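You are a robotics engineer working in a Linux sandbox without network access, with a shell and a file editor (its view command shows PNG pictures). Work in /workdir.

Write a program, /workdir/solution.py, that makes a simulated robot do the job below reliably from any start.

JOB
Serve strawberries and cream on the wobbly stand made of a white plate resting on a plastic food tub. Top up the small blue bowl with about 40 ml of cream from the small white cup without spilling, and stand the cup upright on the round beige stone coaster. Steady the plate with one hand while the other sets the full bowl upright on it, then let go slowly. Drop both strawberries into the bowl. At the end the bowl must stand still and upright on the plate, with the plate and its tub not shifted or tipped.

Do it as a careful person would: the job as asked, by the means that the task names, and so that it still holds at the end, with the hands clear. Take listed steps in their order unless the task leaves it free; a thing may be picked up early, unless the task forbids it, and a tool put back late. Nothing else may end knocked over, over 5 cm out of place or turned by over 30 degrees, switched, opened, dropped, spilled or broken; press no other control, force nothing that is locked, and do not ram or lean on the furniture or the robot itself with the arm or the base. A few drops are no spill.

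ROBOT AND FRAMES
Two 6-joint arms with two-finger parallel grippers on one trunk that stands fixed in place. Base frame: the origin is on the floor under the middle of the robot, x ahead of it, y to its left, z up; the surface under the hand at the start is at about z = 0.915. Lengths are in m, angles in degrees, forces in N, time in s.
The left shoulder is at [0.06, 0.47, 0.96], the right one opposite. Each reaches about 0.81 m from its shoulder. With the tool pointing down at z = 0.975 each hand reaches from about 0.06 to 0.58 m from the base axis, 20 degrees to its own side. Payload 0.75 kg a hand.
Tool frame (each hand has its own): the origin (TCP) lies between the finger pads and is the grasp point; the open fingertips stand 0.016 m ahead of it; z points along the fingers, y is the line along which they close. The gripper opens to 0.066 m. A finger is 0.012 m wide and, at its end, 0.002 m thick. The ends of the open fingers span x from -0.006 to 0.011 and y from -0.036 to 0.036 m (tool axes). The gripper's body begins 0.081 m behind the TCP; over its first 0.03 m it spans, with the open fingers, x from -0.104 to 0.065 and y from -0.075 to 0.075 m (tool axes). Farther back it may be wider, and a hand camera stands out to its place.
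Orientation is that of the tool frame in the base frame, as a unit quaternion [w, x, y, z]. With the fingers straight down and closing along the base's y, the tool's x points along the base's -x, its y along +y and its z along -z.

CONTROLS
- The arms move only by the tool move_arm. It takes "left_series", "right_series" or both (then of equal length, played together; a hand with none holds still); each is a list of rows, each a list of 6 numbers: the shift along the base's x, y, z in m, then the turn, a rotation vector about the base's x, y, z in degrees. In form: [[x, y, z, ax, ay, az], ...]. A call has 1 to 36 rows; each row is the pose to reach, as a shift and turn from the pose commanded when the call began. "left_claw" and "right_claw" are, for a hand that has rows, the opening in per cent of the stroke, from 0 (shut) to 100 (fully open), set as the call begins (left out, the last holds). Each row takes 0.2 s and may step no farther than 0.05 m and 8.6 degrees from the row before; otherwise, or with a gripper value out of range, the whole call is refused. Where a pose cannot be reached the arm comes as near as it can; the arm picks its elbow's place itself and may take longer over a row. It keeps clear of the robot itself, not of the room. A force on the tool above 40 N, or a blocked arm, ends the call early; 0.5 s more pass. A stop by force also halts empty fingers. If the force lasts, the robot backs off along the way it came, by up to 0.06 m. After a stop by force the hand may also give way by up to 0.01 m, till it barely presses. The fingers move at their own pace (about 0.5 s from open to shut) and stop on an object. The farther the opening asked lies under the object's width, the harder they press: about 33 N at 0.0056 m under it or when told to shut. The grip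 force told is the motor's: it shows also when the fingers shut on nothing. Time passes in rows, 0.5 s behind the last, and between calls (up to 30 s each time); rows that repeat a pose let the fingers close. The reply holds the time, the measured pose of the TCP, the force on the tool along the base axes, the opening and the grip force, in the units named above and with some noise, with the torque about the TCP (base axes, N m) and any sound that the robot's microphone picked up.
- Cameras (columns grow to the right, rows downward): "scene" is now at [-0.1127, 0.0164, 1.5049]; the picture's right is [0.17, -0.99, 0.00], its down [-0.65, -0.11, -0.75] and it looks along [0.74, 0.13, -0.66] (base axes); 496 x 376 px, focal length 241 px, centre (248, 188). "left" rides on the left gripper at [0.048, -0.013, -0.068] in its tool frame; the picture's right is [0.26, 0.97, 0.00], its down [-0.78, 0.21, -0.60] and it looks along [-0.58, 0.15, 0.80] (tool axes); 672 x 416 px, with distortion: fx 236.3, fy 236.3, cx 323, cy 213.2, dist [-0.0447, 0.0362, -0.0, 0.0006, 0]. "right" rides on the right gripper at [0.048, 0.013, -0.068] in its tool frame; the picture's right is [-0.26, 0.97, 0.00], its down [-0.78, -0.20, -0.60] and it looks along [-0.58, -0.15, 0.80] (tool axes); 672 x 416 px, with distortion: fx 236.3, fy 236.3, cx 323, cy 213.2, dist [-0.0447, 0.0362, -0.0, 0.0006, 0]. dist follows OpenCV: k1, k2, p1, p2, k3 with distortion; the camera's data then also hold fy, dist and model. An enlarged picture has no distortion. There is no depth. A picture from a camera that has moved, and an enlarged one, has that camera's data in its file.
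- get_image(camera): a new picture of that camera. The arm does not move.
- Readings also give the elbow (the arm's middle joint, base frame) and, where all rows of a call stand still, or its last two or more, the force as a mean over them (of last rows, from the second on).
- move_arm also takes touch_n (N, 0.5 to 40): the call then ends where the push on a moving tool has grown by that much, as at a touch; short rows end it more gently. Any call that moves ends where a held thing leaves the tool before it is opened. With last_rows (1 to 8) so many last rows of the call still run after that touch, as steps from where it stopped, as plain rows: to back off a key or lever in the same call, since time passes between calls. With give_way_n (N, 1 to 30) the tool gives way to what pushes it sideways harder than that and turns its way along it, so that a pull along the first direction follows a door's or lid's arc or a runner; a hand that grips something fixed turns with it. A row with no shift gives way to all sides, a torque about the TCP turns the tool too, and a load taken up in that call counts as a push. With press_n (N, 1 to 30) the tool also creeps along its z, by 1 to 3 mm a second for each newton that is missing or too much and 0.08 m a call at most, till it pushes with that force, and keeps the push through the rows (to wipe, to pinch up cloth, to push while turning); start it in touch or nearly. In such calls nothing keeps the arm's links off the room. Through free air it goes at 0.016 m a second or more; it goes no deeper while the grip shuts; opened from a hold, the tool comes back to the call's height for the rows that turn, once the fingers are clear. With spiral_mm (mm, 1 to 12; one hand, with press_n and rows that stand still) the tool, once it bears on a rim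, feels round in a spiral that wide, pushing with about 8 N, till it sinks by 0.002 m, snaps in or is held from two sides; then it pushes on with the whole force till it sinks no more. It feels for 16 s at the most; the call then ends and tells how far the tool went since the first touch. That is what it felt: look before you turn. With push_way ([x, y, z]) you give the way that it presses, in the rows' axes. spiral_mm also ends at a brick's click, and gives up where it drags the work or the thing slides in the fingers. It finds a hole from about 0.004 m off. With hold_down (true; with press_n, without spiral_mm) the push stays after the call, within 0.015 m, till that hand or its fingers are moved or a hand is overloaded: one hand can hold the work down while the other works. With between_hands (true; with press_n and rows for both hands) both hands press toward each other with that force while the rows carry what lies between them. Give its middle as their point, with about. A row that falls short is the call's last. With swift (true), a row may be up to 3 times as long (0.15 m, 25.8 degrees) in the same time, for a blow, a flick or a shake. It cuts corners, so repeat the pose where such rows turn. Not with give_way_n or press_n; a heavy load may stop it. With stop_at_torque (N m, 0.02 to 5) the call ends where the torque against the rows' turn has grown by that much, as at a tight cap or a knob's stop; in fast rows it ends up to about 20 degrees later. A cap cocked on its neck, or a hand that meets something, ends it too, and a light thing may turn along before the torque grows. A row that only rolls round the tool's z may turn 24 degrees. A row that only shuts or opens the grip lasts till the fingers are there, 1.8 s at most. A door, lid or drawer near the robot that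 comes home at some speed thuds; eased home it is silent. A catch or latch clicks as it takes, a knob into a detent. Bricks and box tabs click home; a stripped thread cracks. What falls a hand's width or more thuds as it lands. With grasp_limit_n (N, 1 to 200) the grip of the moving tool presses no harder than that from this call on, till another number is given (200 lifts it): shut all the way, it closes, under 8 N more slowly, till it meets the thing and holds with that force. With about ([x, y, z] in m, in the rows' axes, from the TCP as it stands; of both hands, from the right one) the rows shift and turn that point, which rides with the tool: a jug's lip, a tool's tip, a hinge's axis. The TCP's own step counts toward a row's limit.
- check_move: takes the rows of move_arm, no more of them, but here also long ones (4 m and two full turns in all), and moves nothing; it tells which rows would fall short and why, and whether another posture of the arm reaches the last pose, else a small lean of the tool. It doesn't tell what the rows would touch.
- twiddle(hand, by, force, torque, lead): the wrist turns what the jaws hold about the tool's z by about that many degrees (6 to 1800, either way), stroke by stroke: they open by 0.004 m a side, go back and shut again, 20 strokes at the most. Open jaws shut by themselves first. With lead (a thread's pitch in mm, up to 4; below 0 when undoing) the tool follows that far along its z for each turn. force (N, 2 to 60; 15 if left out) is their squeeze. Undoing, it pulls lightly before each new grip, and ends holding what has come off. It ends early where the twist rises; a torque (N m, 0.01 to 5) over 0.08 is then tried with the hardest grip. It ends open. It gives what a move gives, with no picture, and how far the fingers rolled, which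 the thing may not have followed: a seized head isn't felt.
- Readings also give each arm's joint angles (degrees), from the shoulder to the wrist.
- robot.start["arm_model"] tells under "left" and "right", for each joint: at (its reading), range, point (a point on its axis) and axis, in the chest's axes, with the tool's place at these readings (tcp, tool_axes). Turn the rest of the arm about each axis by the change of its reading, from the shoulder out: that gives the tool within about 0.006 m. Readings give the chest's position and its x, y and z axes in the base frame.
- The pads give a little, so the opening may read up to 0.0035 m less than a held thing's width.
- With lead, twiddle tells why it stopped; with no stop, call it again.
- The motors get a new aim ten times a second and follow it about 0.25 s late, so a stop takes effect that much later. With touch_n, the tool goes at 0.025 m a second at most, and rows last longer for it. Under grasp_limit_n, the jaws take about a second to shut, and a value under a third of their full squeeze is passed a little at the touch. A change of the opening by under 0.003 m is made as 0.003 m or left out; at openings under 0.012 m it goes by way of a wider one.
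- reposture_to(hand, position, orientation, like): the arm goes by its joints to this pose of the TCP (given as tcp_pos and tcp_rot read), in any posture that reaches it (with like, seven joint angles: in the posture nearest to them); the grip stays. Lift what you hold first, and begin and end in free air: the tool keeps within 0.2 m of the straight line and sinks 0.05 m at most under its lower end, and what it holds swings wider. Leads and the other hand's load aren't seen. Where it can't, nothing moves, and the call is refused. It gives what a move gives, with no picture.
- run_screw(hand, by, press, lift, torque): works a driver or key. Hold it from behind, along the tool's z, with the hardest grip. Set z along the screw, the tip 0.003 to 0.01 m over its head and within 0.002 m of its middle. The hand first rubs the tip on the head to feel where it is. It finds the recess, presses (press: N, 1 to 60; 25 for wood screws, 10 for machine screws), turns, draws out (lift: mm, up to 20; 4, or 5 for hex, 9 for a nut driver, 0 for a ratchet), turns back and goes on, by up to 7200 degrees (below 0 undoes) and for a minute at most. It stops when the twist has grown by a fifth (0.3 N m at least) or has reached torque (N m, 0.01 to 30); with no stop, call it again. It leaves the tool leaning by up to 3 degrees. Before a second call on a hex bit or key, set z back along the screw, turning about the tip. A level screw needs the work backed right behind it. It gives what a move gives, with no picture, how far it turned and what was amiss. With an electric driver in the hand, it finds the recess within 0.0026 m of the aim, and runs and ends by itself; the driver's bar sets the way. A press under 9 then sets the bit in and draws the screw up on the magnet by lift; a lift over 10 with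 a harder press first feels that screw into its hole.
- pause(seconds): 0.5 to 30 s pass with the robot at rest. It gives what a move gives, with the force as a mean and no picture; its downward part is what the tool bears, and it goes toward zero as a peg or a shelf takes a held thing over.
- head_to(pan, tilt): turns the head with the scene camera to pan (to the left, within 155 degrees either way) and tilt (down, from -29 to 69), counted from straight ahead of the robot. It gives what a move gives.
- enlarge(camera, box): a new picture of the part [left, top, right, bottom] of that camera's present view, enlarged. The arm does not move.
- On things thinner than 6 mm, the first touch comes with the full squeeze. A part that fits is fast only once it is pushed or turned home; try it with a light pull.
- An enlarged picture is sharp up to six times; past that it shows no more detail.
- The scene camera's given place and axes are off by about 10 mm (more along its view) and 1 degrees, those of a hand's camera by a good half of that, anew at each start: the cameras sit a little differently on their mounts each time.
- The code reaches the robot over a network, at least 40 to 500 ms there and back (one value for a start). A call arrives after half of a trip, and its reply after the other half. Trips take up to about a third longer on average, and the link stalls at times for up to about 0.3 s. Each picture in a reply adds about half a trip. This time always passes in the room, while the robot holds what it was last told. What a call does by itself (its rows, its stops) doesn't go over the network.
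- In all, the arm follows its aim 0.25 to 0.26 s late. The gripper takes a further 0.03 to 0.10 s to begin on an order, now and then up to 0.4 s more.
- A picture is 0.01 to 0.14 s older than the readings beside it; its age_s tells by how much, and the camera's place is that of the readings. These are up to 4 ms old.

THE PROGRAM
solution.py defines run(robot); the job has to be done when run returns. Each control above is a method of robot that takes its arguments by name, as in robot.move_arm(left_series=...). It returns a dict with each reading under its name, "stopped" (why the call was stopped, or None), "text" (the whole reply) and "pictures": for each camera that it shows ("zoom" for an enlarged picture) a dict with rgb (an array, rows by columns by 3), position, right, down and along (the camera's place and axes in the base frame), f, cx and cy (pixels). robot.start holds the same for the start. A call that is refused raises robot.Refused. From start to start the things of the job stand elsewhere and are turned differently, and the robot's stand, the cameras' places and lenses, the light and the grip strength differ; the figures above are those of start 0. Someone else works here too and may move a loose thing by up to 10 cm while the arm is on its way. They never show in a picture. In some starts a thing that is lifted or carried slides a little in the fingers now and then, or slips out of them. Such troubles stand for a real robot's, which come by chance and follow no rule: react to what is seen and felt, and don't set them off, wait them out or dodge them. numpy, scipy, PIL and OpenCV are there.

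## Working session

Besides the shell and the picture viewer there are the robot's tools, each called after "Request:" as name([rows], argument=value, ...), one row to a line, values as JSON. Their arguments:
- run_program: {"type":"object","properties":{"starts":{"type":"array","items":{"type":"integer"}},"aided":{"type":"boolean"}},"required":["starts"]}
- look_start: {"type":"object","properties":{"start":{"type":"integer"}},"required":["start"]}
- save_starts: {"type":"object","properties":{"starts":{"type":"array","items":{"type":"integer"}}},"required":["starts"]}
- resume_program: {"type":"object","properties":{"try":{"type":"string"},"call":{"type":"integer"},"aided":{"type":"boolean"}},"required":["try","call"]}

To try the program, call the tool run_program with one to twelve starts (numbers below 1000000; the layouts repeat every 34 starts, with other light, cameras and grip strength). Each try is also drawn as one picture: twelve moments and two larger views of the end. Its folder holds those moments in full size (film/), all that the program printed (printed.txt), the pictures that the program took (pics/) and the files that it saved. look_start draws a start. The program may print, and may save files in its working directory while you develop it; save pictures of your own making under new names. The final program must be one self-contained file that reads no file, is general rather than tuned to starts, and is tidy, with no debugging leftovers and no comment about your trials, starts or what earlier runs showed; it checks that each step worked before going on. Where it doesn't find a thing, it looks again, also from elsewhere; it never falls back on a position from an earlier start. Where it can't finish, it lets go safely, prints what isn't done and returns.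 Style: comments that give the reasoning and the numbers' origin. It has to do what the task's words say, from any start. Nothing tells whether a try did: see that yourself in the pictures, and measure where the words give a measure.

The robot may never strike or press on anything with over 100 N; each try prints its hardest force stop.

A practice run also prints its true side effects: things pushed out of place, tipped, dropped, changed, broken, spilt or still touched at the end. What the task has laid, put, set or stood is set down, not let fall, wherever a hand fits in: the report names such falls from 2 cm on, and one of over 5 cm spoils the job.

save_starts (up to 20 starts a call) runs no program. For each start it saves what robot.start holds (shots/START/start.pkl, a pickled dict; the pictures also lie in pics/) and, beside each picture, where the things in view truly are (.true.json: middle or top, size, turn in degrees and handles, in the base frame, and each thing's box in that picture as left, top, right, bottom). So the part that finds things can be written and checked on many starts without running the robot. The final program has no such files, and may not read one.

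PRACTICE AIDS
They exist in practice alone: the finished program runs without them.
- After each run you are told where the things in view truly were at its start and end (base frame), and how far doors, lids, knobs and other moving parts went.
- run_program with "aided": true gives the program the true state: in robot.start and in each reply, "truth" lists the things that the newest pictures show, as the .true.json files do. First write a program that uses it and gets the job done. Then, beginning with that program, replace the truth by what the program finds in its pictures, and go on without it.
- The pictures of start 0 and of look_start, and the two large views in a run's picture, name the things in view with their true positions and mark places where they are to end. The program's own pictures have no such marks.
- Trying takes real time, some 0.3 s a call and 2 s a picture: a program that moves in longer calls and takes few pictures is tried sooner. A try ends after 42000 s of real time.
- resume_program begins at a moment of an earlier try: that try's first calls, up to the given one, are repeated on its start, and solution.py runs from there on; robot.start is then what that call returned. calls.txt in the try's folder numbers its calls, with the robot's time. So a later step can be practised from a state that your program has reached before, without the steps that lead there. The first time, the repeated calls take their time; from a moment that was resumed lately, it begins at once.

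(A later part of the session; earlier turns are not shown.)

```bash
cd /workdir && grep -B3 "TROUBLE" runs/016_start25/log.txt | grep "sight_" | cut -c1-150; grep -B3 "TROUBLE" runs/016_start6/log.txt | grep "sight_\|travel" | cut -c1-170; grep -h "sight_plate" runs/016_start*/log.txt | awk '$0 ~ /seen 0\.[0-4]/' | cut -c1-110 | head -40; cat sheet.py
```

```text
[ 238.0 c141]   f059 sight_plate sup 1.00 seen 0.17 score 0.07/0.06 chi 0 d [-0. -0. -0.] [-0.  -0.  -0.   0.  -0.   0.1]
[ 259.9 c156]   f070 sight_plate sup 1.00 seen 0.19 score 0.07/0.07 chi 0 d [0.6 0.5 0.1] [-0.  -0.  -0.   0.1  0.1 -0. ]
[ 283.4 c172]   f081 sight_plate sup 0.94 seen 0.18 score 0.06/0.06 chi 1 d [-0.4  0.3  0.4] [ 0.2  0.   0.  -0.4  0.1 -0.3]
[ 305.5 c187]   f092 sight_plate sup 1.00 seen 0.20 score 0.08/0.07 chi 0 d [-0.1 -0.3 -0.2] [-0.1 -0.  -0.   0.1 -0.1  0.3]
[ 332.1 c204]   f103 sight_plate sup 0.88 seen 0.19 score 0.07/0.06 chi 1 d [ 0.3  0.5 -0.7] [ 0.   0.1 -0.1 -0.3  0.   0. ]
[ 356.1 c220]   f114 sight_plate sup 1.00 seen 0.19 score 0.07/0.07 chi 0 d [-0.1 -0.4 -0.2] [-0.1 -0.   0.   0.  -0.   0.2]
[ 372.2 c244]   f093 sight_bowl sup 0.56 seen 0.63 score 0.13/0.13 chi 0 d [ 1.   0.3 -0.1] [ 0.   0.  -0.1  0.1  0.3  0.1]
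[ 399.3 c274]   f110 sight_bowl sup 0.59 seen 0.62 score 0.13/0.13 chi 0 d [-0.7 -0.1  0. ] [ 0.1 -0.   0.1 -0.1 -0.2  0.1]
[ 469.3 c321]     travel r to [ 523.8 -169.7 1100.2] [30. 65.] q [34. 18. 61. -2. 76.  5.] miss [ 0.9 -1.3 -2. ] learnt [[0.0, -0.3], [0.3, -0.2]]
[ 469.3 c322]   f129 sight_bowl sup 0.58 seen 0.81 score 0.18/0.01 chi 45 d [33.4  6.5 14.7] [ 0.6  1.4 -0.5  5.   8.2  3.2]
[ 176.0 c111]   f047 sight_plate sup 0.83 seen 0.48 score 0.15/0.14 chi 0 d [ 0.   0.2 -0. ] [0.  0.  0.  0.1 
[ 224.6 c140]   f059 sight_plate sup 0.97 seen 0.31 score 0.11/0.00 chi 0 d [ 0.1 -2.7 -0.3] [ 0.1 -0.4 -0.1  
[ 230.1 c145]   f061 sight_plate sup 0.90 seen 0.30 score 0.10/0.10 chi 0 d [0.1 0.3 0.4] [-0.  -0.   0.  -0. 
[ 186.7 c108]   f049 sight_plate sup 0.83 seen 0.49 score 0.16/0.16 chi 0 d [ 0.3 -0.4 -0.3] [-0.  -0.  -0.   
[ 193.9 c113]   f050 sight_plate sup 0.81 seen 0.48 score 0.15/0.15 chi 0 d [ 0.   0.1 -0.1] [ 0.   0.  -0.  -
[ 238.1 c140]   f063 sight_plate sup 0.80 seen 0.26 score 0.08/0.06 chi 0 d [ 0.3 -0.5 -0.2] [-0.  -0.3 -0.1 -
[ 243.6 c143]   f065 sight_plate sup 0.78 seen 0.24 score 0.07/0.07 chi 0 d [-0.4 -1.2 -0. ] [ 0.1  0.  -0.  -
[ 176.0 c113]   f048 sight_plate sup 0.79 seen 0.40 score 0.12/0.11 chi 0 d [ 0.1 -0.   0.1] [ 0.  -0.   0.   
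[ 178.5 c115]   f049 sight_plate sup 0.80 seen 0.42 score 0.13/0.12 chi 0 d [0.  0.1 0.2] [ 0.  -0.   0.   0.1
[ 220.1 c142]   f062 sight_plate sup 0.90 seen 0.31 score 0.11/0.08 chi 0 d [0.5 0.2 0. ] [-0.  -0.3 -0.  -0.1
[ 223.2 c145]   f064 sight_plate sup 0.96 seen 0.28 score 0.10/0.10 chi 0 d [-0.1 -0.5  0. ] [ 0.  -0.  -0.   
[ 187.4 c109]   f045 sight_plate sup 0.91 seen 0.44 score 0.15/0.15 chi 0 d [-0.1 -0.2 -0.1] [-0.1  0.  -0.  -
[ 189.3 c111]   f046 sight_plate sup 0.95 seen 0.43 score 0.16/0.16 chi 0 d [-0.  -0.1 -0.1] [-0.   0.  -0.  -
[ 234.7 c138]   f057 sight_plate sup 1.00 seen 0.23 score 0.09/0.00 chi 0 d [0.3 0.6 0.1] [-0.  -0.3 -0.  -0.2
[ 238.0 c141]   f059 sight_plate sup 1.00 seen 0.17 score 0.07/0.06 chi 0 d [-0. -0. -0.] [-0.  -0.  -0.   0. 
[ 256.6 c153]   f068 sight_plate sup 1.00 seen 0.23 score 0.09/0.09 chi 0 d [-0.2 -0.2  0. ] [-0.  -0.  -0.   
[ 259.9 c156]   f070 sight_plate sup 1.00 seen 0.19 score 0.07/0.07 chi 0 d [0.6 0.5 0.1] [-0.  -0.  -0.   0.1
[ 278.8 c168]   f079 sight_plate sup 0.86 seen 0.23 score 0.08/0.07 chi 0 d [-0.4  0.1  0.1] [ 0.1 -0.  -0.  -
[ 283.4 c172]   f081 sight_plate sup 0.94 seen 0.18 score 0.06/0.06 chi 1 d [-0.4  0.3  0.4] [ 0.2  0.   0.  -
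[ 302.3 c184]   f090 sight_plate sup 1.00 seen 0.23 score 0.09/0.08 chi 0 d [0.6 0.  0. ] [-0.2  0.   0.   0.2
[ 305.5 c187]   f092 sight_plate sup 1.00 seen 0.20 score 0.08/0.07 chi 0 d [-0.1 -0.3 -0.2] [-0.1 -0.  -0.   
[ 328.7 c201]   f101 sight_plate sup 1.00 seen 0.22 score 0.08/0.07 chi 0 d [-0.1 -0.3  0.4] [-0.  -0.2 -0.1 -
[ 332.1 c204]   f103 sight_plate sup 0.88 seen 0.19 score 0.07/0.06 chi 1 d [ 0.3  0.5 -0.7] [ 0.   0.1 -0.1 -
[ 351.6 c216]   f112 sight_plate sup 1.00 seen 0.22 score 0.08/0.07 chi 0 d [ 0.1 -0.1 -0.5] [-0.   0.1  0.1  
[ 356.1 c220]   f114 sight_plate sup 1.00 seen 0.19 score 0.07/0.07 chi 0 d [-0.1 -0.4 -0.2] [-0.1 -0.   0.   
[ 172.7 c108]   f044 sight_plate sup 0.85 seen 0.42 score 0.13/0.13 chi 0 d [-0. -0.  0.] [-0.  0. -0. -0.  0.
[ 178.6 c113]   f045 sight_plate sup 0.87 seen 0.40 score 0.13/0.13 chi 0 d [0.  0.  0.1] [ 0.  -0.  -0.  -0. 
[ 290.8 c184]   f081 sight_plate sup 1.00 seen 0.28 score 0.11/0.11 chi 0 d [0.7 2.2 1.9] [-0.3 -0.3  0.  -0.4
[ 293.8 c187]   f083 sight_plate sup 1.00 seen 0.22 score 0.08/0.08 chi 0 d [0.5 1.5 0.3] [ 0.   0.   0.  -0.2
[ 177.7 c107]   f047 sight_plate sup 0.84 seen 0.46 score 0.15/0.14 chi 0 d [-0.2 -0.1  0.1] [-0.1  0.  -0.   
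[ 177.7 c108]   f048 sight_plate sup 0.80 seen 0.45 score 0.14/0.13 chi 0 d [-0.  -0.  -0.1] [-0.  0. -0. -0. 
[ 220.7 c134]   f061 sight_plate sup 0.96 seen 0.28 score 0.10/0.07 chi 1 d [ 0.1 -0.4  0.1] [ 0.2 -0.4 -0.1 -
[ 224.0 c137]   f063 sight_plate sup 0.92 seen 0.26 score 0.09/0.09 chi 0 d [ 0.6  1.  -0.4] [-0.2 -0.1  0.   
[ 195.0 c115]   f048 sight_plate sup 0.73 seen 0.45 score 0.12/0.12 chi 0 d [ 0.4 -0.5 -0.1] [ 0.  -0.2  0.   
[ 200.9 c119]   f049 sight_plate sup 0.63 seen 0.44 score 0.11/0.11 chi 0 d [-0.1  0.2 -0.1] [ 0.   0.   0.   
[ 251.3 c151]   f063 sight_plate sup 0.84 seen 0.32 score 0.10/0.06 chi 1 d [-0.6 -3.9 -0.7] [ 0.4 -0.3 -0.3  
[ 260.8 c157]   f065 sight_plate sup 0.88 seen 0.27 score 0.09/0.09 chi 0 d [-0.2 -0.9 -0. ] [ 0. -0.  0.  0. 
[ 162.6 c111]   f048 sight_plate sup 0.93 seen 0.44 score 0.16/0.16 chi 0 d [-0.5  0.7  0.1] [ 0.1  0.1 -0.1  
[ 164.3 c113]   f049 sight_plate sup 0.91 seen 0.45 score 0.16/0.16 chi 0 d [ 0.1 -0.1  0.1] [-0.  -0.   0.   
[ 203.8 c140]   f060 sight_plate sup 0.95 seen 0.23 score 0.08/0.00 chi 0 d [0.6 0.9 0.3] [-0.1  0.   0.  -0.3
import sys
from PIL import Image, ImageDraw
# usage: sheet.py out cols scale files...
out=sys.argv[1]; cols=int(sys.argv[2]); sc=float(sys.argv[3]); fs=sys.argv[4:]
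ims=[Image.open(f).convert('RGB') for f in fs]
w=int(max(i.width for i in ims)*sc); h=int(max(i.height for i in ims)*sc)
rows=(len(ims)+cols-1)//cols
W=Image.new('RGB',(w*cols,h*rows))
for k,(i,f) in enumerate(zip(ims,fs)):
    i=i.resize((int(i.width*sc),int(i.height*sc)),Image.LANCZOS)
    ImageDraw.Draw(i).text((3,3),f.split('/')[-1][:-4],fill=(255,255,0))
    W.paste(i,((k%cols)*w,(k//cols)*h))
W.save('/workdir/pics/'+out+'.png')
```

View /workdir/runs/016_start30/film.png

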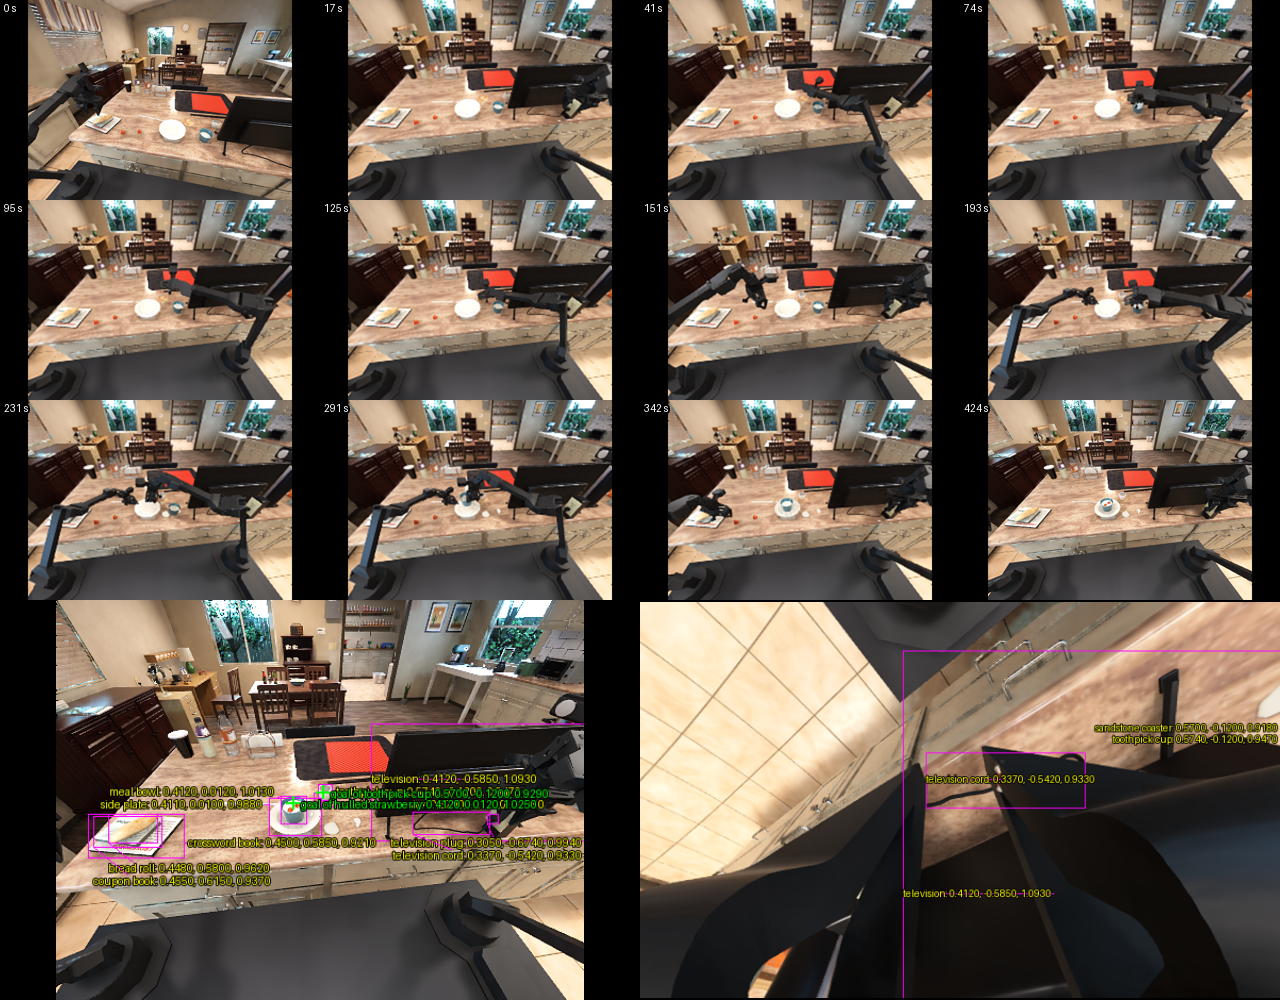

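```bash
cd /workdir && python3 sheet.py a 3 0.62 runs/016_start25/f057_*.jpg runs/016_start25/f059_*.jpg runs/016_start30/f054_*.jpg runs/016_start6/f092_*.jpg runs/016_start6/f093_*.jpg runs/016_start6/f129_*.jpg runs/016_start6/f110_*.jpg runs/016_start5/f049_*.jpg runs/016_start30/f053_*.jpg; grep -v "pick merit\|review_\|truth lid\|locate" runs/016_start6/log.txt | sed -n '/c238\]/,/c246\]/p;/c312\]/,/c323\]/p' | cut -c1-190; grep -h "truth side plate.*tilt [1-9]" runs/016_start*/log.txt | cut -c1-90
```

```text
[ 355.1 c238]     line r to [467.9  23.8 937.7] [52. 60.] miss [ 0.6  0.7 -1. ] [ 0.   0.1 -0.1]
[ 358.1 c239]     grip r 0.0000 -> 0.0303 1.6 tcp [468.8  24.1 936.7]
[ 362.2 c240]       truth hulled strawberry [ 413.  -25. 1011.] tilt 0
[ 362.2 c240]       force r 23 [12.7 18.6  1.3] q [25.4 67.8 60. ]
[ 362.2 c240]     line r to [ 440.5  -11.9 1015.6] [52. 60.] miss [-1.  -0.3 -1.4] [-0.3  0.2 -0.1]
[ 362.2 c240]     load 0.0303 [10.7  0.6 18.8] foot [439.1 -11.9 992.5] axis [0.3 0.2]
[ 362.2 c240] == drop_berry right (real 1418)
[ 369.8 c241]       truth hulled strawberry [ 507. -183. 1098.] tilt 4
[ 369.8 c241]     travel r to [ 536.3 -173.3 1100.2] [30. 65.] q [33. 22. 55. -1. 79.  3.] miss [-0.5  0.9  0.7] learnt [[0.0, -0.2], [0.2, -0.1]]
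[ 369.8 c242]   f092 sight_bowl sup 0.97 seen 0.47 score 0.17/0.06 chi 1 d [4.4 2.5 1.7] [ 0.3  0.   0.2  0.1 -0.  -0.4]
[ 369.8 c242]     r error [24.9  6.4 -5.1] [ 0.2 -0.5 -0.1  0.8 -2.2  0.4] tcp [ 537.9 -167.1 1101.6] [31. 65.]
[ 372.2 c243]       truth hulled strawberry [ 503. -190. 1071.] tilt 5
[ 372.2 c243]     line r to [ 536.3 -173.3 1075.2] [30. 65.] miss [-1.3 -1.3 -0.8] [-0.2  0.2  0.4]
[ 372.2 c244]       truth hulled strawberry [ 504. -190. 1071.] tilt 5
[ 372.2 c244]   f093 sight_bowl sup 0.56 seen 0.63 score 0.13/0.13 chi 0 d [ 1.   0.3 -0.1] [ 0.   0.  -0.1  0.1  0.3  0.1]
[ 372.2 c244] TROUBLE in sight the right camera does not show the bowl where it was
[ 372.2 c244] == take_stock (real 1458)
[ 372.2 c244]     load 0.0303 [10.7  0.6 18.8] foot [ 532.9 -175.1 1053. ] axis [4.6 2.7]
[ 375.2 c245]       truth hulled strawberry [ 506. -190. 1097.] tilt 4
[ 375.2 c245]       force r 25 [-17.3 -12.5 -12.6] q [20.7 57.4 79.7]
[ 375.2 c245]     line r to [ 536.3 -173.3 1100.2] [30. 65.] miss [ 1.3 -1.2 -0.1] [-0.1 -0.2 -0.4]
[ 375.2 c245] == tuck left (real 1467)
[ 375.2 c245] == stand_aside right bowl  (real 1467)
[ 380.0 c246]       truth hulled strawberry [ 455. -288. 1155.] tilt 5
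[ 446.8 c312]     line r to [508.7  35.8 969. ] [52. 45.] miss [-1.2  1.1 -0.9] [-0.1  0.3  0.1]
[ 448.0 c313]       force r 21 [13.4 16.  -1.4] q [36.1 65.7 34. ]
[ 448.0 c313]     line r to [508.7  35.8 969. ] [52. 45.] miss [ 0.6 -0.2  1.2] [-0.4 -0.4  0.3]
[ 448.0 c314]   f128 sight_straw sup 0.96 seen 1.00 score 0.34/0.34 chi 1 d [ 0.5  1.2 -0.2] [ 0.   0.  -0.  -0.2 -0.2 -0. ]
[ 448.0 c314]     r error [23.   6.7 -1.3] [-0.3 -0.8 -0.   0.7 -0.  -2.7] tcp [509.1  37.7 971.1] [52. 45.]
[ 450.9 c315]       force r 26 [-17.5 -19.2  -0.4] q [44.9 55.9 35.1]
[ 450.9 c315]     line r to [528.   61.  937.1] [52. 45.] miss [ 1.1 -0.   2.3] [0.2 0.  0. ]
[ 452.2 c316]     line r to [528.   61.  937.1] [52. 45.] miss [ 1.2 -0.   2.2] [0.2 0.  0. ]
[ 453.4 c317]     line r to [528.   61.  937.1] [52. 45.] miss [1.2 0.2 2. ] [ 0.2 -0.4  0.1]
[ 454.6 c318]     line r to [528.   61.  937.1] [52. 45.] miss [1.2 0.2 2. ] [ 0.2 -0.5  0.1]
[ 457.6 c319]       truth hulled strawberry [501.  50. 933.] tilt 0
[ 457.6 c319]     grip r 0.0000 -> 0.0288 3.1 tcp [529.   60.5 938.7]
[ 461.4 c320]       truth hulled strawberry [461.   0. 993.] tilt 1
[ 461.4 c320]       force r 22 [14.1 17.3 -2.1] q [27.9 74.1 34.4]
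[ 461.4 c320]     line r to [ 489.3   10.5 1000.8] [52. 45.] miss [-0.8  0.7 -3.1] [-0.3  0.3 -0.2]
[ 461.4 c320]     load 0.0291 [14.7  1.2 18.8] foot [489.1  14.1 973.9] axis [0.8 0.4]
[ 461.4 c320] == drop_berry right (real 1774)
[ 469.3 c321]       truth hulled strawberry [ 497. -179. 1095.] tilt 20
[ 469.3 c321]     travel r to [ 523.8 -169.7 1100.2] [30. 65.] q [34. 18. 61. -2. 76.  5.] miss [ 0.9 -1.3 -2. ] learnt [[0.0, -0.3], [0.3, -0.2]]
[ 469.3 c322]   f129 sight_bowl sup 0.58 seen 0.81 score 0.18/0.01 chi 45 d [33.4  6.5 14.7] [ 0.6  1.4 -0.5  5.   8.2  3.2]
[ 469.3 c322] TROUBLE in sight the right camera does not show the bowl where it was
[ 469.3 c322] == take_stock (real 1806)
[ 469.3 c322]     load 0.0291 [14.7  1.2 18.8] foot [ 519.3 -172.6 1075.3] axis [17.6  9.7]
[ 472.1 c323]       truth hulled strawberry [ 494. -176. 1098.] tilt 21
```

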